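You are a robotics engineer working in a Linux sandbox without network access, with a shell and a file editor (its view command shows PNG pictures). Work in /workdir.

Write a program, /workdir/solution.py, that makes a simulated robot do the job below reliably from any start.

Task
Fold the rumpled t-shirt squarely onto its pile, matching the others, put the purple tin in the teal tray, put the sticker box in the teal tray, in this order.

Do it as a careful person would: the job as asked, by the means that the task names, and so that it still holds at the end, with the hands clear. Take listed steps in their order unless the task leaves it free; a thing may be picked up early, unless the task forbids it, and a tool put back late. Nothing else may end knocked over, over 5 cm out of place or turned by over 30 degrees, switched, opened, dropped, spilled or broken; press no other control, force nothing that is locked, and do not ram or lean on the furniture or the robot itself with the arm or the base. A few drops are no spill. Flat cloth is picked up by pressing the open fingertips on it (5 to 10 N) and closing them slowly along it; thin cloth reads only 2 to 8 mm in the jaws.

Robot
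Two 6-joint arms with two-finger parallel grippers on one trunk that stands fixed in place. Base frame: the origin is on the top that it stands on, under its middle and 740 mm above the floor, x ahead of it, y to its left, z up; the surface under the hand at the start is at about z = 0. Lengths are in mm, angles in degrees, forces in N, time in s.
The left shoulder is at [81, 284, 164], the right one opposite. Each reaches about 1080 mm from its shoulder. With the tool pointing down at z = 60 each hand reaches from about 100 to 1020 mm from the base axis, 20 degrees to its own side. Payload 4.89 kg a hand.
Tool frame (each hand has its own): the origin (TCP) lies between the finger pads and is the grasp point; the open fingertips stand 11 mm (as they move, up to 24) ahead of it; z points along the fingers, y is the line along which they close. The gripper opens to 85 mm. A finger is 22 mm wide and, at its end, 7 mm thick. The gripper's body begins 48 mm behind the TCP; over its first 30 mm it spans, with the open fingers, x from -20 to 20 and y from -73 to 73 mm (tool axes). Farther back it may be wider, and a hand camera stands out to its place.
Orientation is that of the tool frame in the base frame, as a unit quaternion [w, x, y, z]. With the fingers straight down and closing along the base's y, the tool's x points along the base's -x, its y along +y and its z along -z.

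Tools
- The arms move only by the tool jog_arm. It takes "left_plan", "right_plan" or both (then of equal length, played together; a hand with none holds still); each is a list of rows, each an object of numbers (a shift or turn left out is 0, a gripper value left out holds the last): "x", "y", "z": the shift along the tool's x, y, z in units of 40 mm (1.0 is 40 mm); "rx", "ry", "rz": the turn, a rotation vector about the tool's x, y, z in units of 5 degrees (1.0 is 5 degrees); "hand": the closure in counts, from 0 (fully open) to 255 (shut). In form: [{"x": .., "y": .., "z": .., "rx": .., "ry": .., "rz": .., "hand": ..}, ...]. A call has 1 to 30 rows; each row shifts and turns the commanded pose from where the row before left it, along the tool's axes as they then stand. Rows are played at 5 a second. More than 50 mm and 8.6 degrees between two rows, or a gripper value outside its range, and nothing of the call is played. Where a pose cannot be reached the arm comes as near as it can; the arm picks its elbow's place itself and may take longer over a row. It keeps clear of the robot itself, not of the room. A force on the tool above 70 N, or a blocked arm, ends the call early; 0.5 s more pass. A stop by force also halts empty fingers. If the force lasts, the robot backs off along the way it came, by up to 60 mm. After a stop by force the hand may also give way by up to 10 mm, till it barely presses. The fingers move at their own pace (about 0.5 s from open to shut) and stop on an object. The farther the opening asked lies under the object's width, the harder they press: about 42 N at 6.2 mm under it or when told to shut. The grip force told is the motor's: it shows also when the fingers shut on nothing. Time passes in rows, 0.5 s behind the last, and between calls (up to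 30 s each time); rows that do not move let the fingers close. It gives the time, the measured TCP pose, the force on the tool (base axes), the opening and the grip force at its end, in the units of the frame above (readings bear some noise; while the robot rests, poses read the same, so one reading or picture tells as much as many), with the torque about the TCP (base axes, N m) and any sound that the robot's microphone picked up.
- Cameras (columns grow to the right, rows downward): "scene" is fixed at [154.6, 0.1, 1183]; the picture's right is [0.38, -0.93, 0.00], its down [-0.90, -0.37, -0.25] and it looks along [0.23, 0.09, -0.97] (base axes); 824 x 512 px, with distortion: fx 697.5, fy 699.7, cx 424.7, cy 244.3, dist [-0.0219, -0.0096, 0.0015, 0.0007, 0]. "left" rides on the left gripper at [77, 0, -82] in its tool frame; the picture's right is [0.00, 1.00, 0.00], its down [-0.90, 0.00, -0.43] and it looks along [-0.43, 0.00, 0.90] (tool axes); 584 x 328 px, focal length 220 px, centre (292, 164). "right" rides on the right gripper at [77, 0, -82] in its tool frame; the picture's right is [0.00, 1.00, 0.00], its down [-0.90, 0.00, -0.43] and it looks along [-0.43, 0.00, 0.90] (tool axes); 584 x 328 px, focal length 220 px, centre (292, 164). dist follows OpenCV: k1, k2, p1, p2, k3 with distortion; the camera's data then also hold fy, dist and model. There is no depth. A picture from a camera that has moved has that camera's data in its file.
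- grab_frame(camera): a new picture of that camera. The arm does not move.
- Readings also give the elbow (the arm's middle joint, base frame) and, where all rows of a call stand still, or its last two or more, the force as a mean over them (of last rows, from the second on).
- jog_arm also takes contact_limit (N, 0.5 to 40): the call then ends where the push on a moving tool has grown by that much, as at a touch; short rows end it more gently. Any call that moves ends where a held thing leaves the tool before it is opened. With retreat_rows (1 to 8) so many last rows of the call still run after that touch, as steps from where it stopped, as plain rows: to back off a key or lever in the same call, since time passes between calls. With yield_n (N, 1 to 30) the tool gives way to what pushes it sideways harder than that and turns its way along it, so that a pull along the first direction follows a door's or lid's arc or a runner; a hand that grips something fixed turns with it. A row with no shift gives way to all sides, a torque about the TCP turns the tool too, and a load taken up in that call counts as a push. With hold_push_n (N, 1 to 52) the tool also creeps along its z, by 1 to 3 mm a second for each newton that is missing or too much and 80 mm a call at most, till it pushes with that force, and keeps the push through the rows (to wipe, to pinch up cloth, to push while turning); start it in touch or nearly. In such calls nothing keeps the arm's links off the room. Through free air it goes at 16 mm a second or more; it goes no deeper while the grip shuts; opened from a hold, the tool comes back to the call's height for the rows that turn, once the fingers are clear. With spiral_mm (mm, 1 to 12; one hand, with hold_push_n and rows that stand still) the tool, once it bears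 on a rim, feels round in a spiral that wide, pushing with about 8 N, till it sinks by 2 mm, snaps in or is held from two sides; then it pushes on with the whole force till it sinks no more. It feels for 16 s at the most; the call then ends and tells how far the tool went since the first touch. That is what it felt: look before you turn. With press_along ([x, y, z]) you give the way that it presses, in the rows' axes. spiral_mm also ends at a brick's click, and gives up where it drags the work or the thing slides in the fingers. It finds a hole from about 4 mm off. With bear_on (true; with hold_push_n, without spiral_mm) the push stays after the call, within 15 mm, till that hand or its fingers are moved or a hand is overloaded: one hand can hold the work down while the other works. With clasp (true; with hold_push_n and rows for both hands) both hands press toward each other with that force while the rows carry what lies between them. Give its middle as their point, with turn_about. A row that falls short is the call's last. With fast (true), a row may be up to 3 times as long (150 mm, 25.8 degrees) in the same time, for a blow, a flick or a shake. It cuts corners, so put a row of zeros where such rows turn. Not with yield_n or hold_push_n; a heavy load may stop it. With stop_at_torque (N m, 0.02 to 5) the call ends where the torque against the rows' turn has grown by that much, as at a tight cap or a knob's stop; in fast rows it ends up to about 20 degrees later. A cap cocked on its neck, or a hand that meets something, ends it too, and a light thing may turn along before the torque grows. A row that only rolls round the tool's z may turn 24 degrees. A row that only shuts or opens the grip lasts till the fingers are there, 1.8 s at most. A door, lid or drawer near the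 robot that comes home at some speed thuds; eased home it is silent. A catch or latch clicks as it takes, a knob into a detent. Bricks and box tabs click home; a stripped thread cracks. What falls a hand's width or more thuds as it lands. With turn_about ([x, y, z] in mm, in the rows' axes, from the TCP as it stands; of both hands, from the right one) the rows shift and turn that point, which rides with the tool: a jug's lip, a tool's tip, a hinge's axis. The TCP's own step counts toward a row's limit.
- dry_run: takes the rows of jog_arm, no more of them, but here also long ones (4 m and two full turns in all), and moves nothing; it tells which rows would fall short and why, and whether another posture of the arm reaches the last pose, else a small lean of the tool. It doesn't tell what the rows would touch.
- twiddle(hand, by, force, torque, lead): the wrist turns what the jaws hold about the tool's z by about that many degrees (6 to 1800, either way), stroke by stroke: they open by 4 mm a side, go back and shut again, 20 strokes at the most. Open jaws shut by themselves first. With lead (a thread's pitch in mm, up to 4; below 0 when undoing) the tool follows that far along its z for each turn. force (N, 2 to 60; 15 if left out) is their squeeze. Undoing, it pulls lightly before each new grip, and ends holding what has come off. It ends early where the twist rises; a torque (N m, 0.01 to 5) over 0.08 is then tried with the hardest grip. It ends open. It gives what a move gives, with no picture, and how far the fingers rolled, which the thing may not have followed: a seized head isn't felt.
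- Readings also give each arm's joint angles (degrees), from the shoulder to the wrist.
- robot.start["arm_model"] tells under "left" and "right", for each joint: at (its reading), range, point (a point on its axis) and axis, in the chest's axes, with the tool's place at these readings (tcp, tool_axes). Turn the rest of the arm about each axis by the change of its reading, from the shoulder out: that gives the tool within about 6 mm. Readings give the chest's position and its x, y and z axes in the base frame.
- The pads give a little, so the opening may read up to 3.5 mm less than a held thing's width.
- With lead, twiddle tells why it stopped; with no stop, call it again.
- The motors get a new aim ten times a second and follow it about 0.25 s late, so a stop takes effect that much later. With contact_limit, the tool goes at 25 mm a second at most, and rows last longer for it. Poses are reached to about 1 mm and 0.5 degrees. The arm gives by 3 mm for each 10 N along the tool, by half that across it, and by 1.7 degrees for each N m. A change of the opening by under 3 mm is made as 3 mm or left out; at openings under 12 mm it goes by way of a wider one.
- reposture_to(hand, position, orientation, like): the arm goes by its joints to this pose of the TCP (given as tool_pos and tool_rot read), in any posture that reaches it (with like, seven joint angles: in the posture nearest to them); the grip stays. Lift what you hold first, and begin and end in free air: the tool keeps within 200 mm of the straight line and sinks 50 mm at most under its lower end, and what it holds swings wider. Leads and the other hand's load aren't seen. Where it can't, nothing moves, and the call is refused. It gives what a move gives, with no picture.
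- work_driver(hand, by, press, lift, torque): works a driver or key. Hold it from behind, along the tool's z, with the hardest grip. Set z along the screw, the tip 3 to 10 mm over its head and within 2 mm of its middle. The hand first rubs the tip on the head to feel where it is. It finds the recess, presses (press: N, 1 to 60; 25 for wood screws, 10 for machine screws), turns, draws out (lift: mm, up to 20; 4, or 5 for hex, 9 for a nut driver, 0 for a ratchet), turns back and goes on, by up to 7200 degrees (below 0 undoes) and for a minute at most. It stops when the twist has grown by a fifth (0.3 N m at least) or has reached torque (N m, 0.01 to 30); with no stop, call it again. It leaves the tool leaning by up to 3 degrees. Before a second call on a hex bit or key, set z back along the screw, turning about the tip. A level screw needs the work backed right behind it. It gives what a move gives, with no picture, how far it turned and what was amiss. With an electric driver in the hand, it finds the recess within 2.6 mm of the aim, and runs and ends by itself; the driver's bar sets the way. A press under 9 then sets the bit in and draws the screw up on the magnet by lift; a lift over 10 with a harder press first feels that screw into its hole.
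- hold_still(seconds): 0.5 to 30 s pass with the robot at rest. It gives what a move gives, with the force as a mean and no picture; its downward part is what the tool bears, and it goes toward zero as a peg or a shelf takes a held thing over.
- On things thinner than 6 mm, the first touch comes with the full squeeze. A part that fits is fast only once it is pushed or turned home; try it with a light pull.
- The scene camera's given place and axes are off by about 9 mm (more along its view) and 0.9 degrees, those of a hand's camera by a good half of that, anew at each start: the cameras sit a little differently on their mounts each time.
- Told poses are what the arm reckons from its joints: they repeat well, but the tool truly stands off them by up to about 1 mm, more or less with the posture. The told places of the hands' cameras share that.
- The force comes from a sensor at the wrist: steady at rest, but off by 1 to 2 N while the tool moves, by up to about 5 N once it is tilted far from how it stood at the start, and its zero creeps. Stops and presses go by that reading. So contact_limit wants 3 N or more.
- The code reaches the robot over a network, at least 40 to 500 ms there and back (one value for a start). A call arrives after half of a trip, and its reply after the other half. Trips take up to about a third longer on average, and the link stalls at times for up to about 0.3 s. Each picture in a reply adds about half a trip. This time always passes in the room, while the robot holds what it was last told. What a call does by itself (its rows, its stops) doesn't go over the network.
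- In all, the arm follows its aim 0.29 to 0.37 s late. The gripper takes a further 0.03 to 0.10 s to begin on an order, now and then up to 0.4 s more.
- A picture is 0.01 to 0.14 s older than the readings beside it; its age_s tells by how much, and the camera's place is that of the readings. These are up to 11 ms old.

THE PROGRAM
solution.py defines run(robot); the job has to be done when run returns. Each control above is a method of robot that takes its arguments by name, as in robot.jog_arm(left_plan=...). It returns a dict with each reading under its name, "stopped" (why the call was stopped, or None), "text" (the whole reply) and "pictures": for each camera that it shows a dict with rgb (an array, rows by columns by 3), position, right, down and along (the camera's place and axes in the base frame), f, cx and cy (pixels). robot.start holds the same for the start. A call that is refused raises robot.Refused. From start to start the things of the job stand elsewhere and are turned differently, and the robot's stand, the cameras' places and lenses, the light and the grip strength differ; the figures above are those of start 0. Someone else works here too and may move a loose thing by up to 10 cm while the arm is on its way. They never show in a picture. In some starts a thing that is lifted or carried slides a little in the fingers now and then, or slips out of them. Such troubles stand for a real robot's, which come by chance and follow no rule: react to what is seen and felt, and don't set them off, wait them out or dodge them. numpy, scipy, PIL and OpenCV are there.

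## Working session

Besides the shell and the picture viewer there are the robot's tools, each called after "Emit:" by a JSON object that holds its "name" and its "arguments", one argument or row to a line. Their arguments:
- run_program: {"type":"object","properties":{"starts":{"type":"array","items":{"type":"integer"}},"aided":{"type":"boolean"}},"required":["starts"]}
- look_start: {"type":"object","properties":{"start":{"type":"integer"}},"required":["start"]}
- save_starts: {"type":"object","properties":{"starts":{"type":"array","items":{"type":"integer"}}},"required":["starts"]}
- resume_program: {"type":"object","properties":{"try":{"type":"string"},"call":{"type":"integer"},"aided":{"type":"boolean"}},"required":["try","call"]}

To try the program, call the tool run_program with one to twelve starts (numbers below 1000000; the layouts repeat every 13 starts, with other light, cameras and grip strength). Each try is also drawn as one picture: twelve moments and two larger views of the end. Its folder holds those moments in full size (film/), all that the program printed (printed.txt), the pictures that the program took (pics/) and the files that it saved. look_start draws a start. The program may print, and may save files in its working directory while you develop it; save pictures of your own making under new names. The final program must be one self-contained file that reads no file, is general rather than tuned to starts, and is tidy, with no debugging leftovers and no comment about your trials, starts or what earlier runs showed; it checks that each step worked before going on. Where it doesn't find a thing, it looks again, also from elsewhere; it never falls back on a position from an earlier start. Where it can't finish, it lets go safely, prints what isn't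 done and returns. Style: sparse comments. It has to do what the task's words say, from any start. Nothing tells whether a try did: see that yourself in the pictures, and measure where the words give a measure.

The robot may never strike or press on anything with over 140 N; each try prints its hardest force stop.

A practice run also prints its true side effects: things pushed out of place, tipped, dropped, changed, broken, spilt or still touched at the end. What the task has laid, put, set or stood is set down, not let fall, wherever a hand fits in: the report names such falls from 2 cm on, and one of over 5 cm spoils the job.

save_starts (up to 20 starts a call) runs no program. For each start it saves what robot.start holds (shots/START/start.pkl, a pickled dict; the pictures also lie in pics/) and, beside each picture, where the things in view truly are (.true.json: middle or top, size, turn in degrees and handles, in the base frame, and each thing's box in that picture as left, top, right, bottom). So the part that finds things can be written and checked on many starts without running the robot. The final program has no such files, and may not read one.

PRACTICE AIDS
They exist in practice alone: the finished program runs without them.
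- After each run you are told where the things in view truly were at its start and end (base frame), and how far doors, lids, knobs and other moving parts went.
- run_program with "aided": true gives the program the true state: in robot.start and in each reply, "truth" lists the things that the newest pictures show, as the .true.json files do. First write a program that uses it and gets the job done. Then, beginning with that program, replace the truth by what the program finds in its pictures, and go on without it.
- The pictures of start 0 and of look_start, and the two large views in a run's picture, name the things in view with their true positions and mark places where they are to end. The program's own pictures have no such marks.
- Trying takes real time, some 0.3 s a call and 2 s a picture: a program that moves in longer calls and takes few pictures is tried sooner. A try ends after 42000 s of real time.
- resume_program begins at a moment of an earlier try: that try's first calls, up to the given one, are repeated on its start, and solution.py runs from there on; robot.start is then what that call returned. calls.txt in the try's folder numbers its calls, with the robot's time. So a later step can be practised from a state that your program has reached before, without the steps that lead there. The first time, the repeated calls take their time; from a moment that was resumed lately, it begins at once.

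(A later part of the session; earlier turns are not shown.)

```bash
cd /workdir; ls; ls src dev; wc -l src/*.py dev/dbg.py; cat dev/mk.sh; cat src/a_geom.py src/b_arms.py
```

```text
__pycache__
dev
pics
runs
shots
solution.py
src
start0
dev:
dbg.py
e1.py
e10.py
e11.py
e12.py
e2.py
e3.py
e4.py
e5.py
e6.py
e7.py
e8.py
e9.py
exp.py
fake.py
kin.py
ks.py
lg.sh
load.py
mk.sh
motion.py
see.py
sheet.py
t1.py
t10.py
t11.py
t12.py
t13.py
t14.py
t2.py
t3.py
t4.py
t5.py
t6.py
t7.py
t8.py
t9.py

src:
a_geom.py
b_arms.py
c_cloth.py
d_see.py
e_scene.py
f_shirt.py
g_unfold.py
h_fold.py
i_items.py
y_main.py
   67 src/a_geom.py
  220 src/b_arms.py
  137 src/c_cloth.py
  147 src/d_see.py
  112 src/e_scene.py
   75 src/f_shirt.py
  137 src/g_unfold.py
   52 src/h_fold.py
  112 src/i_items.py
   25 src/y_main.py
   42 dev/dbg.py
 1126 total
cd /workdir; (cat src/[a-y]_*.py dev/dbg.py; for f in "$@"; do cat dev/$f; done) > solution.py; python3 -m py_compile solution.py; date
"""Folds the rumpled t-shirt onto its pile, then puts the tin and the sticker box in the tray."""
import copy
import itertools
import math
from functools import partial

import cv2
import numpy as np
from scipy import ndimage as ndi
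from scipy.optimize import least_squares
from scipy.spatial.transform import Rotation as Rot

HANDS = ("left", "right")
OTHER = {"left": "right", "right": "left"}
SIDE = {"left": 1, "right": -1}
TIP = 24.0  # shut fingertips, ahead of the TCP


class Trouble(Exception):
    """A step could not be made or did not work."""


def vec(*a):
    return np.array(a, float)


def norm(v):
    return float(np.linalg.norm(v))


def unit(v):
    return np.asarray(v, float) / max(norm(v), 1e-9)


def perp(v):
    return vec(-v[1], v[0])


def heading(v):
    return math.degrees(math.atan2(v[1], v[0]))


def bearing(deg):
    return vec(math.cos(math.radians(deg)), math.sin(math.radians(deg)))


def wrap(deg, period=360):
    return (deg + period / 2) % period - period / 2


def turn(axis, deg):
    return Rot.from_rotvec(unit(axis) * math.radians(deg)).as_matrix()


def down(yaw=0.0, lean=0.0, towards=(1, 0)):
    """Fingers down, turned by yaw about the vertical, their tips leaning towards a direction."""
    return turn((towards[1], -towards[0], 0), lean) @ turn((0, 0, 1), yaw) @ np.diag([-1.0, 1.0, -1.0])


def yaw_of(R):
    return heading(vec(R[1, 1] - R[0, 0], -R[1, 0] - R[0, 1]))


def angle_between(R, S):
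    return math.degrees(math.acos(np.clip((np.trace(R.T @ S) - 1) / 2, -1, 1)))


class Chain:
    """One arm's kinematics and bulk, from the model that the robot tells."""

    def __init__(self, start, hand):
        m = start["arm_model"][hand]
        axes, origin = np.array(start["chest axes"], float).T, np.array(start["chest position"], float)
        self.used = [i for i, a in enumerate(m["axis"]) if norm(a) > 0.5]
        self.at = np.array(m["at"], float)[self.used]
        self.range = np.array(m["range"], float)[self.used] + (3, -3)
        self.point = np.array(m["point"], float)[self.used] @ axes.T + origin
        self.axis = np.array([unit(a) for a in np.array(m["axis"], float)[self.used] @ axes.T])
        self.tcp = axes @ np.array(m["tcp"], float) + origin
        self.rot = axes @ np.array(m["tool_axes"], float).T
        self.base = self.point[0]

    def forward(self, q):
        R, t, points, axes = np.eye(3), np.zeros(3), [], []
        turns = Rot.from_rotvec(self.axis * np.radians(q - self.at)[:, None]).as_matrix()
        for p, a, S in zip(self.point, self.axis, turns):
            points.append(R @ p + t)
            axes.append(R @ a)
            R, t = R @ S, t + R @ (p - S @ p)
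        return R @ self.tcp + t, R @ self.rot, np.array(points), np.array(axes)

    def solve(self, p, R, q):
        for _ in range(20):
            tcp, S, points, axes = self.forward(q)
            e = np.concatenate([p - tcp, 300 * Rot.from_matrix(R @ S.T).as_rotvec()])
            if norm(e) < 1:
                return q
            J = np.concatenate([np.cross(axes, tcp - points), 300 * axes], 1).T
            dq = np.degrees(J.T @ np.linalg.solve(J @ J.T + 100 * np.eye(6), e))
            q = np.clip(q + dq * min(1, 20 / np.abs(dq).max()), *self.range.T)
        return None

    def spheres(self, q, gap):
        """Centres and radii of spheres that cover the arm, from the shoulder to the hand."""
        tcp, R, P, _ = self.forward(q)
        x, y, z = R.T
        inward, wrist, half = unit(P[1] - P[0]), tcp - 242 * z, 28 + 0.4 * gap
        links = [(P[0], P[1] + 15 * inward, 66, 3), (P[1], P[2] + 131 * inward, 56, 8), (P[2] + 146 * inward, P[2], 60, 3),
                 (P[2], P[3], 48, 9), (P[3], P[4] + 10 * inward, 46, 4), (P[4], wrist, 46, 3), (wrist - 10 * z, tcp - 110 * z, 44, 5),
                 (tcp + 45 * x - 95 * z, tcp + 80 * x - 90 * z, 28, 2), (tcp - 65 * z - half * y, tcp - 65 * z + half * y, 22, 4),
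                 (tcp - gap / 2 * y, tcp + gap / 2 * y, 14, 3)]
        return (np.concatenate([np.linspace(a, b, n) for a, b, _, n in links]),
                np.concatenate([np.full(n, r) for _, _, r, n in links]))

    def stretch(self, p, R):
        """The distance from the shoulder to the first wrist joint at this pose."""
        wrist = p - 242 * R[:, 2] - self.base
        out = math.sqrt(max(norm(wrist[:2]) ** 2 - 133 ** 2, 0))
        ahead = bearing(heading(wrist) + np.sign(self.base[1]) * math.degrees(math.atan2(133, out)))
        along, up = unit((R[:2, 2] @ ahead, R[2, 2]))
        return math.hypot(out + 100 * up, wrist[2] - 100 * along)

    def reach_lean(self, p):
        """The outward lean of the fingers that keeps the elbow bent at this place."""
        out = p[:2] - self.base[:2]
        lean = np.radians(np.arange(0, 90.0, 0.25))
        r = np.sqrt(np.maximum((norm(out) - 242 * np.sin(lean)) ** 2 - 133 ** 2, 0)) - 100 * np.cos(lean)
        fits = np.hypot(r, p[2] + 242 * np.cos(lean) - 100 * np.sin(lean) - self.base[2]) < 775
        return turn((out[1], -out[0], 0), math.degrees(lean[np.argmax(fits)]) if fits.any() else 90)


class Arms:
    """Moves the hands along checked paths. A copy without a robot rehearses the same moves."""

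    def __init__(self, robot):
        self.robot = robot
        self.chain = {h: Chain(robot.start, h) for h in HANDS}
        self.height = lambda xy: np.zeros(len(xy))
        self.aim, self.joints, self.opening = {}, {}, {}
        self.note(robot.start, HANDS)

    def note(self, reply, sync=()):
        self.last = reply
        for h in HANDS:
            w, x, y, z = reply[h + "_tool_rot"]
            if h in sync:
                self.aim[h] = vec(*reply[h + "_tool_pos"]), Rot.from_quat([x, y, z, w]).as_matrix()
            self.joints[h] = vec(*reply[h + "_joint angles"])[self.chain[h].used]
            self.opening[h] = reply[h + "_finger_gap"]

    def pos(self, h):
        return self.aim[h][0].copy()

    def force(self, h):
        return vec(*self.last[h + "_contact_force"]) if self.robot else np.zeros(3)

    def holds(self, h):
        return not self.robot or self.opening[h] > 0.4

    def can(self, action):
        ghost = copy.copy(self)
        ghost.robot, ghost.aim, ghost.joints, ghost.opening = None, dict(self.aim), dict(self.joints), dict(self.opening)
        try:
            action(ghost)
        except Trouble as why:
            trace("cannot", why)
            return False
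        return True

    def first(self, actions):
        """Carries out the first of these actions that passes its rehearsal."""
        for action in actions:
            if self.can(action):
                return action(self)
        raise Trouble("no way to reach it")

    def clearance(self, bulk):
        (c, r), (d, s) = bulk["left"], bulk["right"]
        room = {"the other arm": (np.linalg.norm(c[:, None] - d, axis=2) - r[:, None] - s).min() - 30}
        for h, (c, r) in bulk.items():
            room[h + " arm's own links"] = (np.linalg.norm(c[:14, None] - c[23:], axis=2) - r[:14, None] - r[23:]).min() - 5
            room["the base, " + h] = (np.linalg.norm(c[23:] - self.chain[h].base * (1, 1, 0.3), axis=1) - r[23:]).min() - 85
            room["the mast, " + h] = (np.hypot(c[:, 0], c[:, 1]) - r).min() - 50
            rim = c[:-3, None, :2] + 0.7 * r[:-3, None, None] * vec((0, 0), (1, 0), (-1, 0), (0, 1), (0, -1))
            top = self.height(rim.reshape(-1, 2)).reshape(-1, 5).max(1)
            room["things on the table, " + h] = (c[:-3, 2] - r[:-3] - top).min() - 4
        return room

    def check(self, paths):
        joints, opening = dict(self.joints), dict(self.opening)
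        bulk = {h: self.chain[h].spheres(joints[h], opening[h]) for h in HANDS}
        before = self.clearance(bulk)
        for row in zip(*paths.values()):
            for h, (p, R, gap) in zip(paths, row):
                q = self.chain[h].solve(p, R, joints[h])
                if q is None or np.abs(q - joints[h]).max() > 35:
                    raise Trouble(f"the {h} hand cannot reach {np.round(p)}")
                joints[h], opening[h] = q, opening[h] if gap is None else gap
                bulk[h] = self.chain[h].spheres(q, opening[h])
            for what, room in self.clearance(bulk).items():
                if room < min(0, before[what] - 3):
                    raise Trouble(f"too near {what} at {np.round(row[0][0])}")
        return joints, opening

    def rows(self, h, poses):
        p, R = self.aim[h]
        out = []
        for q, S, gap in poses:
            values = *(R.T @ (q - p) / 40), *np.degrees(Rot.from_matrix(R.T @ S).as_rotvec()) / 5
            out.append(dict(zip(("x", "y", "z", "rx", "ry", "rz"), map(float, values))))
            if gap is not None:
                out[-1]["hand"] = float(np.clip(255 * (1 - gap / 85), 0, 255))
            p, R = q, S
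        return out

    def play(self, paths, **options):
        """Returns False where a contact limit ended the move."""
        joints, opening = self.check(paths)
        if not self.robot:
            self.joints, self.opening = joints, opening
            self.aim.update({h: path[-1][:2] for h, path in paths.items()})
            return True
        for i in range(0, len(next(iter(paths.values()))), 30):
            part = {h: path[i:i + 30] for h, path in paths.items()}
            try:
                reply = self.robot.jog_arm(**{h + "_plan": self.rows(h, p) for h, p in part.items()}, **options)
            except self.robot.Refused as why:
                raise Trouble(f"move refused: {why}")
            self.aim.update({h: p[-1][:2] for h, p in part.items()})
            pushed = part if "hold_push_n" in options else ()
            astray = [h for h in part if h not in pushed and norm(self.aim[h][0] - reply[h + "_tool_pos"]) > 15]
            self.note(reply, HANDS if reply["stopped"] else astray or pushed)
            trace_move(self, part, options)
            if reply["stopped"] and "contact_limit" in options:
                return False
            if reply["stopped"] or astray:
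                raise Trouble(reply["stopped"] or "a hand fell short")
        return True

    def path(self, legs, step, spin, ease, reach):
        """A leg is {hand: (position, rotation, gap)}; what is None or left out stays."""
        hands = [h for h in HANDS if any(h in leg for leg in legs)]
        lean = {h: self.chain[h].reach_lean if reach else lambda p: np.eye(3) for h in hands}
        now = {h: (self.aim[h][0], lean[h](self.aim[h][0]).T @ self.aim[h][1]) for h in hands}
        paths = {h: [] for h in hands}
        for leg in legs:
            goal = {}
            for h in hands:
                (p, R), (q, S, gap) = now[h], (tuple(leg.get(h, ())) + (None,) * 3)[:3]
                q, S = p if q is None else vec(*q), R if S is None else S
                goal[h] = q, S, self.swing(h, p, R, q, S), gap

            def at(h, s):
                (p, R), (q, _, (roll, tilt), gap) = now[h], goal[h]
                place = p + (q - p) * s
                return place, lean[h](place) @ Rot.from_rotvec(tilt * s).as_matrix() @ R @ turn((0, 0, 1), roll * s), gap

            grid = np.linspace(0, 1, 17)
            cost = np.zeros(len(grid) - 1)
            for h in hands:
                fine = [at(h, s) for s in grid]
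                cost = np.maximum(cost, [max(norm(b[0] - a[0]) / step, angle_between(a[1], b[1]) / spin) for a, b in zip(fine, fine[1:])])
            total = np.concatenate([[0], np.cumsum(cost + 1e-6)])
            n = max(1, math.ceil(total[-1] - 1e-3))
            pace = np.concatenate([[0.33, 0.67], np.ones(max(n - 2, 0)), [0.67, 0.33]]) if ease else np.ones(n)
            for s in np.interp(np.cumsum(pace) / pace.sum() * total[-1], total, grid):
                for h in hands:
                    paths[h].append(at(h, s))
            now = {h: goal[h][:2] for h in hands}
        return paths

    def swing(self, h, p, R, q, S):
        """Splits a turn into a tilt and a roll that stays within the last joint's range."""
        axis = np.cross(R[:, 2], S[:, 2])
        tilt = unit(axis) * math.atan2(norm(axis), R[:, 2] @ S[:, 2])
        rest = (Rot.from_rotvec(tilt).as_matrix() @ R).T @ S
        roll = heading(rest[:, 0])
        if abs(roll) > 60:
            out = [heading(v[:2] - self.chain[h].base[:2]) + SIDE[h] * 15 for v in (p, q)]
            yaw = [wrap(yaw_of(M) - o) + o for M, o in zip((R, S), out)]
            roll += 360 * round((yaw[0] - yaw[1] - roll) / 360)
        return roll, tilt

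    def move(self, *legs, step=45.0, spin=7.5, ease=False, reach=True, **options):
        return self.play(self.path(legs, step, spin, ease, reach), **options)
```

```bash
cd /workdir; cat src/c_cloth.py src/d_see.py
```

```text
def tip_at(p, R, gap=None):
    return vec(*p) - TIP * R[:, 2], R, gap


def rise(a, hands, z):
    low = [h for h in hands if a.pos(h)[2] < z - 5]
    if low:
        a.first([lambda a, lean=lean: a.move({h: ((*a.pos(h)[:2], z), None if lean else down(yaw_of(a.aim[h][1]))) for h in low})
                 for lean in (True, False)])


def park(a, h):
    place = vec(400, 285, 470) if h == "left" else vec(430, -430, 450)
    if norm(a.pos(h) - place) > 20:
        rise(a, [h], 170)
        a.move({h: (place, down(), 30)})


def travel(a, goals):
    """Takes hands to poses over the table, with the idle one out of the way."""
    rise(a, HANDS, 150)
    over = {h: ((*p[:2], max(p[2], 150)), R, gap) for h, (p, R, gap) in goals.items()}
    idle = [h for h in HANDS if h not in goals]
    ways = [[over]] if idle else [[over], *([{h: over[h]} for h in order] for order in (HANDS, HANDS[::-1]))]

    def go(a, parked, way):
        for h in parked:
            park(a, h)
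        a.move(*way, goals)

    a.first([partial(go, parked=parked, way=way) for parked in (idle, HANDS, HANDS[::-1]) for way in ways])


def pinch(a, spots, gap=26, z=0.0):
    """Presses open fingertips on the cloth at {hand: (xy, rotation)} and closes them slowly."""
    touch = {h: tip_at((*xy, z + 9 + 11 * abs(R[2, 0])), a.chain[h].reach_lean(vec(*xy, z + 33)) @ R)[0] for h, (xy, R) in spots.items()}
    travel(a, {h: (touch[h] + (0, 0, 70), R, gap) for h, (xy, R) in spots.items()})
    a.move({h: (touch[h],) for h in spots})
    gaps = [gap, gap, *np.linspace(gap, 13, int((gap - 13) / 6) + 1), 0]
    a.play({h: [(*a.aim[h], g) for g in gaps] for h in spots}, hold_push_n=7)
    held(a, spots)


def held(a, hands):
    if not all(a.holds(h) for h in hands):
        raise Trouble("no cloth in the fingers")


def release(a, hands, gap=22, back=32, reach=True):
    a.move({h: (None, None, gap) for h in hands})
    clear = {h: a.pos(h) - back * a.aim[h][1][:, 2] + (0, 0, 8) for h in hands}
    a.move({h: (clear[h],) for h in hands}, {h: (clear[h] + (0, 0, 45),) for h in hands}, reach=reach)


def trail(a, hands, start, end, height, swing=0.0, span=0.0):
    """Lifts the held cloth till it hangs, draws it taut between two hands and trails it out from start to end."""
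    first, last, way = a.pos(hands[0])[:2], a.pos(hands[-1])[:2], unit(end - start)
    centre, apart, before = (first + last) / 2, max(norm(first - last) - 20, 0), heading(first - last)
    yaw = {h: yaw_of(a.aim[h][1]) for h in hands}

    def hold(xy, z, share=1.0):
        return {h: ((*(xy + SIDE[h] * apart / 2 * bearing(before + share * swing)), z), down(yaw[h] + share * swing)) for h in hands}

    def pull():
        return (a.force("right") - a.force("left"))[:2] @ bearing(before + swing)

    steps = np.linspace(0, 1, 2 + int(abs(swing) / 20))[1:]
    a.move(hold(centre, 0.6 * height, 0), *[hold(centre + (start - centre) * s, height * min(0.8 + s, 1), s) for s in steps])
    slack = pull()
    while apart < span and pull() - slack < 3.5:
        apart = apart + 9 if a.robot else span
        a.move(hold(start, height))
    held(a, hands)
    a.move(hold(start, height - 20), hold(start + 70 * way, height - 90), hold(end - 80 * way, 70), hold(end, 34))
    held(a, hands)
    release(a, hands, 30)


def lay_by_two(a, grips, start, end, height, span):
    """Pinches at {hand: xy} and trails the cloth out square to the way; returns where each hand let go."""
    before, way = heading(grips["left"] - grips["right"]), end - start
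    swing = wrap(90 - before) if abs(way[0]) > abs(way[1]) else wrap(-before, 180)
    natural = {h: heading(p - a.chain[h].base[:2]) + 15 * SIDE[h] - swing / 2 for h, p in grips.items()}
    pinch(a, {h: (p, down(natural[h] + wrap(before - natural[h], 180))) for h, p in grips.items()})
    trail(a, HANDS, start, end, height, swing, span)
    return {h: a.pos(h)[:2] for h in HANDS}


def fold_over(a, moves, lean, z=0.0, gap=26, land=14):
    """Pinches at the starts of {hand: (start, end, yaw)} and turns the cloth over to the ends."""
    pinch(a, {h: (p, down(yaw)) for h, (p, q, yaw) in moves.items()}, gap, z)
    n = 6 + int(max(norm(q - p) for p, q, _ in moves.values()) / 70)
    legs = []
    for s in np.linspace(0, 1, n + 1)[1:]:
        legs.append({h: tip_at((*(p + (q - p) * (1 - math.cos(s * math.pi)) / 2),
                                z + 4 + 0.35 * norm(q - p) * math.sin(s * math.pi) + (land - 4) * s), down(yaw, lean * s, p - q))
                     for h, (p, q, yaw) in moves.items()})
    a.move(*legs)
    held(a, moves)
    release(a, list(moves))


def carry_to_pile(a, packet, pile, splay, pitch, dodge):
    """Lifts the packet by the corners of its fold and lays it, turned over, from the pile's collar end on."""
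    half, length = packet.width / 2 - 17, packet.length

    def hold(centre, z, yaw, share, aside=0):
        axis, leg = bearing(yaw), {}
        for h in HANDS:
            tip = *(centre + (SIDE[h] * half - 0.2 * splay[h]) * perp(axis)), z
            for angle in np.arange(share * pitch[h], -25, -2.0):
                leg[h] = tip_at(tip, turn((*perp(axis), 0), angle) @ turn((*axis, 0), -splay[h] - aside * (h == "right")) @ down(yaw - 90 * SIDE[h]))
                if a.chain[h].stretch(*leg[h][:2]) < 788:
                    break
        return leg

    def follow(*keys, step):
        keys = np.array([(*centre, *rest) for centre, *rest in keys])
        fine = np.concatenate([np.linspace(p, q, math.ceil(norm((q - p)[:3]) / step) + 1)[1:] for p, q in zip(keys, keys[1:])])
        a.move(*[hold(k[:2], *k[2:]) for k in fine], step=step + 8, reach=False)
        held(a, HANDS)

    fold, before, after = packet.centre - packet.axis * (length / 2 - 15), heading(packet.axis), heading(pile.axis)
    pinch(a, {h: ((p + TIP * R[:, 2])[:2], R) for h, (p, R, _) in hold(fold, 0, before, 0).items()}, 38, 6)
    high, collar = pile.top + length + 22, pile.centre - pile.axis * length / 2
    lifted = fold + packet.axis * 70, high, before, 0, 0
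    near = collar + pile.axis * 45 + perp(pile.axis) * 25, high, after, 0.9, 0.7 * dodge
    over = collar, high - 8, after, 1, dodge
    follow(*[(fold + packet.axis * x, z, before, 0, 0) for x, z in ((0, 10), (10, 70), (40, 160))], lifted, step=35)
    follow(lifted, near, step=32)
    follow(near, over, step=12)
    a.move(*[{h: () for h in HANDS}] * 3, reach=False)
    follow(over, *[(collar + pile.axis * x, pile.top + z, after, share, aside)
                   for x, z, share, aside in ((3, length - 2, 1, dodge), (25, length - 20, 1, 0.8 * dodge), (100, length - 90, 0.9, 0), (length - 45, 60, 0.8, 0), (length + 3, 14, 0.7, 0))], step=25)
    release(a, HANDS, 30, reach=False)


# Top views share one grid: rows run towards the robot, columns to its right.
CORNER, CELL, SHAPE = vec(900, 900), 2.0, (480, 900)
GRID = CORNER - CELL * np.moveaxis(np.indices(SHAPE), 0, -1)

# Colours as log(red / green) and log(green / blue), less those of the table.
TINTS = {"table": (0, 0), "cloth": (0.32, 0.04), "grey": (-0.27, -0.45),
         "purple tin": (0, -0.78), "sticker box": (-0.48, -0.78), "teal tray": (-1.0, -0.48)}


def disc(mm):
    return cv2.getStructuringElement(cv2.MORPH_ELLIPSE, (2 * round(mm / CELL) + 1,) * 2)


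def grown(mask, mm):
    return (cv2.dilate if mm > 0 else cv2.erode)(mask.astype(np.uint8), disc(abs(mm))) > 0


def opened(mask, mm):
    return grown(grown(mask, -mm), mm)


def closed(mask, mm):
    return grown(grown(mask, mm), -mm)


def blobs(mask, least=0):
    """The connected parts of a mask with at least this area in square mm, the largest first."""
    _, labels, stats, _ = cv2.connectedComponentsWithStats(mask.astype(np.uint8))
    area = stats[1:, cv2.CC_STAT_AREA] * CELL ** 2
    return [labels == i + 1 for i in np.argsort(-area)[:12] if area[i] >= least]


def filled(points):
    hull = cv2.convexHull(np.round((CORNER - points) / CELL)[:, ::-1].astype(np.int32))
    return cv2.fillConvexPoly(np.zeros(SHAPE, np.uint8), hull, 1) > 0


def sample(image, xy, order=0):
    return ndi.map_coordinates(image, ((CORNER - xy) / CELL).T, order=order, mode="nearest")


class Rect:
    def __init__(self, centre, axis, length, width, top=0.0):
        self.centre, self.axis, self.length, self.width, self.top = centre, axis, length, width, top

    @classmethod
    def around(cls, mask):
        centre, (w, h), angle = cv2.minAreaRect(GRID[mask].astype(np.float32))
        return cls(vec(*centre), bearing(angle + 90 * (h > w)), max(w, h) + CELL, min(w, h) + CELL)

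    def local(self, xy):
        return (xy - self.centre) @ np.stack([self.axis, perp(self.axis)], 1)

    def at(self, along, across):
        return self.centre + along * self.axis + across * perp(self.axis)

    def mask(self, margin=0.0):
        return (np.abs(self.local(GRID)) < vec(self.length, self.width) / 2 + margin).all(-1)


class View:
    """A hand camera's picture; mount is the correction of the camera's turn and place."""

    def __init__(self, picture, hand, mount=np.zeros(6)):
        self.picture, self.hand, self.mount = picture, hand, mount
        self.logs = np.log(cv2.GaussianBlur(picture["rgb"].astype(np.float32), (0, 0), 0.7) + 4)
        self.tint = -np.diff(self.logs, axis=2)
        wood = self.tint[(np.abs(self.tint - (0.33, 0.44)) < (0.13, 0.2)).all(2) & (self.logs[..., 1] > 3.8)]
        self.tint -= np.median(wood, 0) if len(wood) > 500 else vec(0.33, 0.44)
        self.free = self.past_fingers()

    def frame(self, mount=None):
        mount = self.mount if mount is None else mount
        axes = np.array([self.picture[k] for k in ("right", "down", "along")], float).T
        return vec(*self.picture["position"]) + axes @ mount[3:], axes @ Rot.from_rotvec(np.radians(mount[:3])).as_matrix()

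    def pixels(self, points, mount=None):
        origin, axes = self.frame(mount)
        p, d = self.picture, (points - origin) @ axes
        x, y = np.moveaxis(d[..., :2] / np.maximum(d[..., 2:], 1e-3), -1, 0)
        if p.get("dist") is not None:
            k1, k2, p1, p2, k3 = p["dist"]
            r2 = np.minimum(x * x + y * y, 2.5)
            k = 1 + r2 * (k1 + r2 * (k2 + r2 * k3))
            x, y = x * k + 2 * p1 * x * y + p2 * (r2 + 2 * x * x), y * k + p1 * (r2 + 2 * y * y) + 2 * p2 * x * y
        return np.stack([p["cx"] + p["f"] * x, p["cy"] + p.get("fy", p["f"]) * y], -1)

    def past_fingers(self):
        """The pixels that the hand's own open fingers leave free."""
        p, free = self.picture, np.ones(self.logs.shape[:2], np.uint8)
        for side in (1, -1):
            outline = vec((0.36, 0.12), (0.62, 0.14), (0.9, 0.4), (2, 0.8), (2, 1), (0, 1), (0, 0.6), (0.34, 0.57)) * (side, 1)
            cv2.fillPoly(free, [np.round(outline * p["f"] + (p["cx"], p["cy"])).astype(np.int32)], 0)
        return free

    def top(self, z=0.0):
        return Top(self, z)


class Top:
    """A view redrawn from straight above, as if all lay at height z."""

    def __init__(self, view, z):
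        uv = view.pixels(np.dstack([GRID, np.full(SHAPE, z)])).astype(np.float32)
        self.seen = cv2.remap(view.free, uv, None, cv2.INTER_NEAREST) > 0
        self.tint = cv2.remap(view.tint, uv, None, cv2.INTER_LINEAR)
        self.light = cv2.remap(view.logs[..., 1], uv, None, cv2.INTER_LINEAR)
        nearest = np.argmin([((self.tint - t) ** 2).sum(2) for t in np.float32(list(TINTS.values()))], 0)
        self.has = {name: (nearest == i) & self.seen for i, name in enumerate(TINTS)}


def calibrate(views, table):
    """Finds how the cameras sit on their mounts from the table's grain in overlapping views."""
    grain, good = [], []
    for view in views:
        top = view.top()
        bare = grown(top.has["table"] & table & (np.linalg.norm(GRID - view.frame()[0][:2], axis=2) < 520), -5).astype(np.float32)
        blur = [cv2.GaussianBlur(top.light * bare, (0, 0), s) / (cv2.GaussianBlur(bare, (0, 0), s) + 1e-3) for s in (1, 5)]
        grain.append(np.clip(blur[0] - blur[1], -0.06, 0.06) * bare)
        good.append(cv2.blur(bare, (41, 41)) > 0.85)
    pairs, steps = [], np.moveaxis(np.mgrid[-10:11, -10:11], 0, -1)
    for i, j in itertools.combinations(range(len(views)), 2):
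        found = []
        for r, c in np.argwhere((good[i] & good[j])[30:-30:25, 30:-30:25]) * 25 + 30:
            score = cv2.matchTemplate(grain[j][r - 30:r + 31, c - 30:c + 31], grain[i][r - 20:r + 21, c - 20:c + 21], cv2.TM_CCOEFF_NORMED)
            if score.max() > 0.6:
                weight = np.exp((score - score.max()) * 25)[..., None]
                shift = (steps * weight).sum((0, 1)) / weight.sum()
                spread = np.einsum("abi,abj->ij", (steps - shift) * weight, steps - shift) / weight.sum() * CELL ** 2
                value, axes = np.linalg.eigh(spread)
                found.append((GRID[r, c], GRID[r, c] - shift * CELL, (axes / (0.5 + value / 4)).T))
        if found:
            pairs.append((i, j, *map(np.array, zip(*found))))

    def moved(view, xy, mounts):
        (p, R), (q, S) = view.frame(), view.frame(mounts[HANDS.index(view.hand)])
        rays = (np.c_[xy, np.zeros(len(xy))] - p) @ R @ S.T
        return q[:2] - rays[:, :2] * q[2] / rays[:, 2:]

    def misfit(x):
        mounts = x.reshape(2, 6)
        apart = [np.einsum("nij,nj->ni", w, moved(views[i], p, mounts) - moved(views[j], q, mounts)).ravel() for i, j, p, q, w in pairs]
        return np.concatenate([*apart, (mounts / (0.3, 0.3, 0.3, 3, 3, 3)).ravel()])

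    return dict(zip(HANDS, least_squares(misfit, np.zeros(12), loss="soft_l1", x_scale="jac").x.reshape(2, 6)))
```

```bash
cd /workdir; cat src/e_scene.py src/f_shirt.py
```

```text
def shares(views, z=0.0):
    """For each colour, the share of the views that show it at each place."""
    tops = [view.top(z) for view in views]
    seen = sum(top.seen.astype(np.float32) for top in tops)
    return {name: sum(top.has[name] / np.maximum(seen, 1) for top in tops) for name in TINTS}, seen > 0


def find_table(views):
    bare = blobs(opened(shares(views)[0]["table"] > 0.5, 8))[0]
    x, y = GRID[..., 0], GRID[..., 1]
    far = np.median(np.where(bare, x, 0).max(0)[np.abs(y[0]) < 300])
    rows = (x[:, 0] > far - 300) & (x[:, 0] < far - 20)
    left, right = np.median(np.where(bare, y, 0).max(1)[rows]), np.median(np.where(bare, y, 0).min(1)[rows])
    return (x > 0) & (x < far - 3) & (y < left - 3) & (y > right + 3)


def print_height(views, points):
    """The height at which the views agree best about the print on the cloth."""
    def spread(z):
        where = np.c_[points, np.full(len(points), z)]
        return np.std([ndi.map_coordinates(view.tint[..., 0], view.pixels(where).T[::-1], order=1) for view in views], 0).mean()

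    return min(np.arange(10.0, 130, 2), key=spread)


def pile_outline(views, near, z):
    cloth = (shares(views, z)[0]["cloth"] > 0.6) & near
    return opened(ndi.binary_fill_holes(closed(cloth, 6)), 6)


class Scene:
    """What stands where on the table."""

    def __init__(self, a):
        self.a, self.mounts = a, dict.fromkeys(HANDS, np.zeros(6))
        views = []
        for shift in (0, -60, -120):
            for x, y, z, yaw in ((520, 250, 430, 90), (500, 240, 430, 0), (290, 250, 480, 0), (520, 200, 430, -90)):
                views += self.look({h: (vec(x, SIDE[h] * y + shift, z), down(SIDE[h] * yaw), 85) for h in HANDS})
            if self.survey(views):
                return
        raise Trouble("the pile was not found")

    def look(self, poses):
        travel(self.a, poses)
        return [View(self.a.robot.grab_frame(camera=h)["pictures"][h], h, self.mounts[h]) for h in poses]

    def look_at_pile(self, centre):
        return [self.look({"right": (vec(*(centre + (155, side)), 340), down(0, 30, (-1, 0)), 85)})[0] for side in (-70, 70)]

    def survey(self, views):
        self.table = find_table(views)
        for _ in range(2):
            self.mounts = calibrate(views, self.table)
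            for view in views:
                view.mount = self.mounts[view.hand]
        share, seen = shares(views)
        cloths = [filled(GRID[part]) for part in blobs(closed(opened((share["cloth"] > 0.4) & self.table, 6), 8), 12000)]
        board = [(share["grey"] > 0.4)[grown(part, 16) & ~part].mean() for part in cloths]
        if max(board, default=0) < 0.15:
            return False
        patch = cloths.pop(int(np.argmax(board)))
        things = self.table & seen & opened(share["table"] < 0.3, 6) & (GRID[..., 0] > 135)
        for part in cloths:
            things &= ~grown(part, 30)
        self.heights = 25.0 * things
        for part in blobs(things & ~grown(patch, 60) & (share["grey"] > 0.4), 20000):
            self.heights[filled(GRID[part])] = 92
        self.a.height = lambda xy: sample(self.heights, xy)
        self.seen_at = {name: GRID[part].mean(0) for name in ("purple tin", "sticker box", "teal tray")
                        for part in blobs(opened((share[name] > 0.4) & self.table, 4), 500)[:1]}
        self.plan_room(GRID[patch].mean(0)[1])
        return self.find_pile(patch)

    def plan_room(self, beside):
        """Finds the free lane beside the pile, and the line in it on which the shirt is folded."""
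        x, y = GRID[:, 0, 0], GRID[0, :, 1]
        self.far = GRID[self.table][:, 0].max()
        free = (self.table & (self.heights == 0))[(x > 150) & (x < self.far - 40)].all(0)
        lanes, count = ndi.label(free)
        lane = y[lanes == 1 + np.argmax([(lanes == i + 1).sum() for i in range(count)])]
        self.right, self.left = lane.min(), lane.max()
        self.middle = max(min(0.0, self.left - 265), self.right + 180)

    def find_pile(self, patch):
        """The pile's top becomes a rectangle whose axis runs from the collar to the fold."""
        views = self.look_at_pile(GRID[patch].mean(0))
        top = print_height(views, GRID[grown(patch, -30)])
        parts = blobs(pile_outline(views, grown(patch, 45) & self.table, top - 8), 25000)
        if not parts:
            return False
        self.pile = Rect.around(parts[0])
        mark = grown(parts[0], -15) & (shares(views, top)[0]["cloth"] < 0.4)
        if not mark.any():
            return False
        self.pile.axis, self.pile.top = self.pile.axis * np.sign(self.pile.local(GRID[mark])[:, 0].mean()), top
        self.heights[self.pile.mask(5)] = top
        keep("pile", views)
        return True

    def shirt(self):
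        """Looks at the free lane with both hands, from further places where the shirt isn't wholly seen."""
        room, views = self.table & ~self.pile.mask(18), []
        for x, y in ((450, self.middle), (330, self.middle - 120), (570, self.middle + 40), (450, self.middle - 280)):
            views += self.look({h: (vec(x, min(y, 120) + SIDE[h] * 160, 440), down(-90 * SIDE[h]), 85) for h in HANDS})
            share, seen = shares(views)
            cloth = (share["cloth"] > 0.6) & room
            for part in blobs(closed(opened(cloth, 4), 5), 5000)[:1]:
                if seen[grown(part, 10)].all():
                    keep("shirt", views)
                    return Shirt(part, share["grey"] > 0.6)
        return None
class Shirt:
    """The shirt's outline on the table."""

    def __init__(self, cloth, pale):
        hull = filled(GRID[cloth])
        self.mask = blobs(ndi.binary_fill_holes(closed(cloth | opened(pale & hull, 4), 4)))[0]
        self.printed = (grown(self.mask, -4) & pale).sum() * CELL ** 2
        self.points = GRID[self.mask]
        self.centre, self.area = self.points.mean(0), len(self.points) * CELL ** 2
        line = max(cv2.findContours(self.mask.astype(np.uint8), cv2.RETR_EXTERNAL, cv2.CHAIN_APPROX_NONE)[0], key=len)
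        self.outline = CORNER - CELL * line[:, 0, ::-1]
        self.corners = CORNER - CELL * cv2.approxPolyDP(cv2.convexHull(line), 2.0, True)[:, 0, ::-1]

    def covers(self, origin, u, v, us, vs):
        points = origin + np.array(list(itertools.product(us, vs))) @ np.array([u, v])
        return sample(self.mask.astype(np.uint8), points).mean()

    def tip(self, way, near=None):
        points = self.outline if near is None else self.outline[np.linalg.norm(self.outline - near, axis=1) < 45]
        reach = points @ unit(way)
        return points[reach > reach.max() - 1.5].mean(0)

    def farthest(self, place):
        return self.tip(self.outline[np.argmax(np.linalg.norm(self.outline - place, axis=1))] - place)

    def inside(self, tip, depth=19):
        """A place to pinch, a little way in from a point of the outline."""
        near = self.points[np.linalg.norm(self.points - tip, axis=1) < 45]
        return tip + depth * unit(near.mean(0) - tip)

    def end_near(self, place):
        """The shirt's end next to where a hand let go of it."""
        nearest = self.outline[np.argmin(np.linalg.norm(self.outline - place, axis=1))]
        return self.tip(place - self.centre, nearest)

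    def hem(self):
        """The two ends of a straight edge as long as the hem, with square corners; the body lies to the right of their line."""
        best, found = 1.76, None
        for p, q in itertools.permutations(self.corners, 2):
            size, u = norm(q - p), unit(q - p)
            v = -perp(u)
            if 260 < size < 345 and (self.centre - p) @ v > 0:
                along, deep = np.linspace(20, size - 20, 15), np.linspace(25, 190, 9)
                free = 1 - max(self.covers(p, u, v, along, (-24,)), *(self.covers(p, u, v, (x,), deep) for x in (-32, size + 32)))
                score = min(self.covers(p, u, v, half, deep) for half in (along[:3], along, along[-3:])) + free - abs(size - 318) / 1000
                if score > best:
                    best, found = score, (self.tip(-u - v, p), self.tip(u - v, q))
        return found

    def square_corner(self, away_from):
        """A corner with two long straight edges, well away from the given places."""
        found = []
        for p in self.corners:
            i = np.argmin(np.linalg.norm(self.outline - p, axis=1))
            edges = [np.roll(self.outline, -i, 0)[::way][1:] - p for way in (1, -1)]
            edges = [edge[:np.argmax(np.linalg.norm(edge, axis=1) > 115) + 1] for edge in edges]
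            u, v = unit(edges[0][-1]), unit(edges[1][-1])
            bent = max(np.abs(edges[0] @ perp(u)).max(), np.abs(edges[1] @ perp(v)).max())
            if abs(u @ v) < 0.4 and bent < 11 and min(norm(p - q) for q in away_from) > 150:
                found.append((bent + 20 * abs(u @ v), self.tip(-u - v, p)))
        return min(found, key=lambda f: f[0])[1] if found else None

    def spread(self, hem):
        """The body's frame, from the middle of the hem to that of the neck, where the shirt lies flat."""
        foot, axis = (hem[0] + hem[1]) / 2, -perp(unit(hem[1] - hem[0]))
        body = Rect(foot, axis, 0, norm(hem[1] - hem[0]))
        local = body.local(self.points)
        body.length = local[np.abs(local[:, 1]) < 100, 0].max()
        top = local[(local[:, 0] > body.length - 24) & (np.abs(local[:, 1]) < 130), 1]
        neck = (top.max() + top.min()) / 2
        body.axis = unit(body.at(body.length, neck) - foot)
        full = self.covers(foot, body.axis, perp(body.axis), np.linspace(15, body.length - 60, 30), np.linspace(-140, 140, 20))
        sleeves = min(local[:, 1].max(), -local[:, 1].min())
        trace("spread", ii(foot), round(heading(body.axis), 1), "L", round(body.length), "W", round(body.width), "neck", round(neck), "full", round(full, 3), "sleeves", round(sleeves), "area", self.area)
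        return body if body.length > 400 and body.width > 292 and abs(neck) < 30 and full > 0.98 and sleeves > 175 else None
```

```bash
cd /workdir; cat src/g_unfold.py src/h_fold.py
```

```text
def both_ways(p, q):
    """The two ways to give two places to the hands, the uncrossed one first."""
    return sorted([dict(left=p, right=q), dict(left=q, right=p)], key=lambda grips: grips["right"][1] - grips["left"][1])


def hands_for(p):
    return HANDS if p[1] > 0 else HANDS[::-1]


def ways_across(scene, height, overshoots):
    for overshoot in overshoots:
        for way in (-1, 1) if scene.middle >= 0 else (1, -1):
            end = np.clip(scene.middle + way * overshoot, scene.right + 50, scene.left - 50)
            for run in (height, height - 70):
                start = np.clip(end - way * run, scene.right + 25, scene.left - 25)
                if abs(end - start) > 240:
                    yield vec(420, start), vec(420, end)


def ways_along(scene):
    return [(vec(scene.far - start, scene.middle + aside), vec(end, scene.middle + aside)) for aside in (0, -30) for start, end in ((30, 240), (70, 280))]


def drag_heap(scene, shirt):
    """Takes the heap by its topmost fold and draws it out towards the robot."""
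    start, end = vec(580, scene.middle), vec(280, scene.middle)

    def drag(a, h):
        travel(a, {h: (vec(*shirt.centre, 190), down(), 50)})
        for z in (75, 55, 38):
            a.move({h: ((*shirt.centre, z), None, 50)})
            a.move({h: (None, None, 0)})
            if a.holds(h):
                return trail(a, [h], start, end, 320)
        raise Trouble("no cloth in the fingers")

    scene.a.first([partial(drag, h=h) for h in hands_for(shirt.centre)])
    return [end]


def drag_by(scene, grip):
    """Hangs the shirt from one place and trails it out, so that its lowest point lies farthest."""
    start, end = vec(640, scene.middle), vec(165, scene.middle)

    def drag(a, h):
        pinch(a, {h: (grip, down())}, z=scene.a.height(grip[None])[0])
        trail(a, [h], start, end, 560)

    scene.a.first([partial(drag, h=h) for h in hands_for(grip)])
    return [end]


def lay_pair(scene, shirt, trusted, other, ways, height, span):
    """Lays the shirt out by two of its ends; returns where these now lie."""
    p, q = shirt.inside(trusted), shirt.inside(other)

    def lay(a, grips, way):
        left = lay_by_two(a, grips, *way, height, max(span, norm(p - q)))
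        return [left[h] for h in sorted(HANDS, key=lambda h: grips[h] is q)]

    return scene.a.first([partial(lay, grips=grips, way=way) for way in ways for grips in both_ways(p, q)])


def lay_by_hem(scene, shirt, hem):
    """Lays the shirt face down with its hem towards the robot, or else sideways for a change of hands."""
    u = unit(hem[1] - hem[0])
    p, q = hem[0] + 15 * (u - perp(u)), hem[1] - 15 * (u + perp(u))
    grips = dict(left=p, right=q) if shirt.printed > 250 else dict(left=q, right=p)
    ways = [(grips, (vec(scene.far, scene.middle + aside), vec(250 - aside, scene.middle + aside))) for aside in (0, -15)]
    ways += [(grips, way) for way in ways_across(scene, 480, (110, 50)) for grips in both_ways(p, q)]
    left = scene.a.first([partial(lay_by_two, grips=grips, start=way[0], end=way[1], height=500, span=305) for grips, way in ways])
    return list(left.values())


def unfold(scene):
    """Works the shirt into lying flat and face down; returns it with the frame of its body."""
    stage, ends, pairs, hems, failed = "heap", [], 0, 0, None
    for attempt in range(9):
        try:
            shirt = scene.shirt()
            if shirt is None:
                fetch_from_pile(scene)
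                stage = "heap"
                continue
            hem = shirt.hem()
            body = hem and shirt.spread(hem)
            corner = shirt.square_corner(ends) if stage == "laid" else None
            trace("STAGE", stage, "area", shirt.area, "printed", shirt.printed, "hem", hem and [ii(p) for p in hem], "corner", corner)
            if body and shirt.printed < 250 and abs(heading(body.axis)) < 12 and norm(body.centre - (240, scene.middle)) < 45:
                return shirt, body
            if hem and hems < 4:
                hems += 1
                stage, ends = "laid", lay_by_hem(scene, shirt, hem)
            elif corner is not None and pairs < 2:
                pairs += 1
                ends = lay_pair(scene, shirt, corner, shirt.end_near(ends[0]), ways_along(scene), 490, 345)
            elif stage == "hung":
                ways = ways_across(scene, 400, (170, 110))
                stage, ends = "laid", lay_pair(scene, shirt, shirt.end_near(ends[0]), shirt.farthest(ends[0]), ways, 400, 480)
            elif stage == "drawn":
                stage, ends = "hung", drag_by(scene, shirt.inside(shirt.farthest(ends[0])))
            else:
                heaped = shirt.area < 42000 and attempt % 3 != 2
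                ends = drag_heap(scene, shirt) if heaped else drag_by(scene, shirt.inside(shirt.tip(bearing(137 * attempt))))
                stage, pairs, hems = "drawn", 0, 0
        except Trouble as why:
            trace("TROUBLE", why)
            if let_go(scene) or failed == attempt - 1:
                stage, hems = "heap", 4 * (failed == attempt - 1)
            failed = attempt
    raise Trouble("the shirt would not lie flat")


def fetch_from_pile(scene):
    raise Trouble("the shirt was not found")


def let_go(scene):
    """Sets down in the free lane whatever cloth is still held; tells whether there was any."""
    a = scene.a
    hands = [h for h in HANDS if 0.4 < a.opening[h] < 18]
    if hands:
        centre = np.mean([a.pos(h) for h in hands], 0)
        lift = vec(0, 0, max(330 - centre[2], 0))
        ways = [[lift, vec(470, scene.middle, 330) - centre, vec(400, scene.middle, 40) - centre],
                [vec(0, 0, 45 + a.height(centre[None, :2])[0] - centre[2])], [np.zeros(3)]]

        def set_down(a, shifts):
            for h in HANDS:
                if h not in hands:
                    park(a, h)
            a.move(*[{h: (a.pos(h) + shift,) for h in hands} for shift in shifts])

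        a.first([partial(set_down, shifts=shifts) for shifts in ways])
        release(a, hands, 40)
    rise(a, HANDS, 150)
    return bool(hands)
def fold_side(scene, shirt, body, side):
    """Folds one side with its sleeve onto the back."""
    local = body.local(shirt.points) * (1, side)
    edge = local[local[:, 0] < 45, 1].max()
    sleeve = local[np.abs(local[:, 0] - body.length + 95) < 12, 1].max()
    starts = (local[local[:, 1] > edge - 35, 0].min() + 15, edge - 8), (body.length - 95, min(sleeve - 13, 182))
    moves = [(body.at(x, side * y), body.at(x, side * (scene.pile.width + 10 - y)), 0) for x, y in starts]
    scene.a.first([partial(fold_over, moves=dict(zip(hands, moves)), lean=lean)
                   for lean in (45, 30, 15) for hands in (HANDS[::side], HANDS[::-side])])


def measure(scene, axis):
    """The shirt and the rectangle around it, with its length along the given axis."""
    shirt = scene.shirt()
    if shirt is None:
        raise Trouble("the shirt was not found")
    rect = Rect.around(shirt.mask)
    if abs(rect.axis @ axis) < 0.7:
        rect = Rect(rect.centre, perp(rect.axis), rect.width, rect.length)
    rect.axis = rect.axis * np.sign(rect.axis @ axis)
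    trace("RECT", ii(rect.centre), round(heading(rect.axis), 1), round(rect.length), round(rect.width), round(shirt.area / rect.length / rect.width, 3))
    return shirt, rect


def fold_hem(scene, shirt, strip):
    """Folds the hem up towards the collar."""
    local, moves = strip.local(shirt.points), {}
    line = strip.length / 2 - scene.pile.length - 16
    for h in HANDS:
        y = SIDE[h] * ((local[local[:, 0] < 50 - strip.length / 2, 1] * SIDE[h]).max() - 14)
        x = local[np.abs(local[:, 1] - y) < 10, 0].min() + 9
        moves[h] = strip.at(x, y), strip.at(2 * line - x, y), heading(strip.axis) - 90 * SIDE[h]
    scene.a.first([partial(fold_over, moves=moves, lean=lean, z=3, land=22) for lean in (45, 35, 25, 10)])


def fold(scene, shirt, body):
    """Folds the flat shirt to the pile's size and returns the packet's rectangle."""
    pile = scene.pile
    fold_side(scene, shirt, body, 1)
    shirt, _ = measure(scene, body.axis)
    fold_side(scene, shirt, body, -1)
    shirt, strip = measure(scene, body.axis)
    fold_hem(scene, shirt, strip)
    shirt, packet = measure(scene, body.axis)
    return packet


def stack(scene, packet):
    styles = [((20, 20), (45, 45), 0), ((26, 20), (60, 45), 7), ((33, 18), (75, 45), 14), ((36, 20), (80, 50), 18)]
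    scene.a.first([partial(carry_to_pile, packet=packet, pile=scene.pile, splay=dict(zip(HANDS, splay)), pitch=dict(zip(HANDS, pitch)), dodge=dodge)
                   for splay, pitch, dodge in styles])
    keep("stacked", scene.look_at_pile(scene.pile.centre))
```

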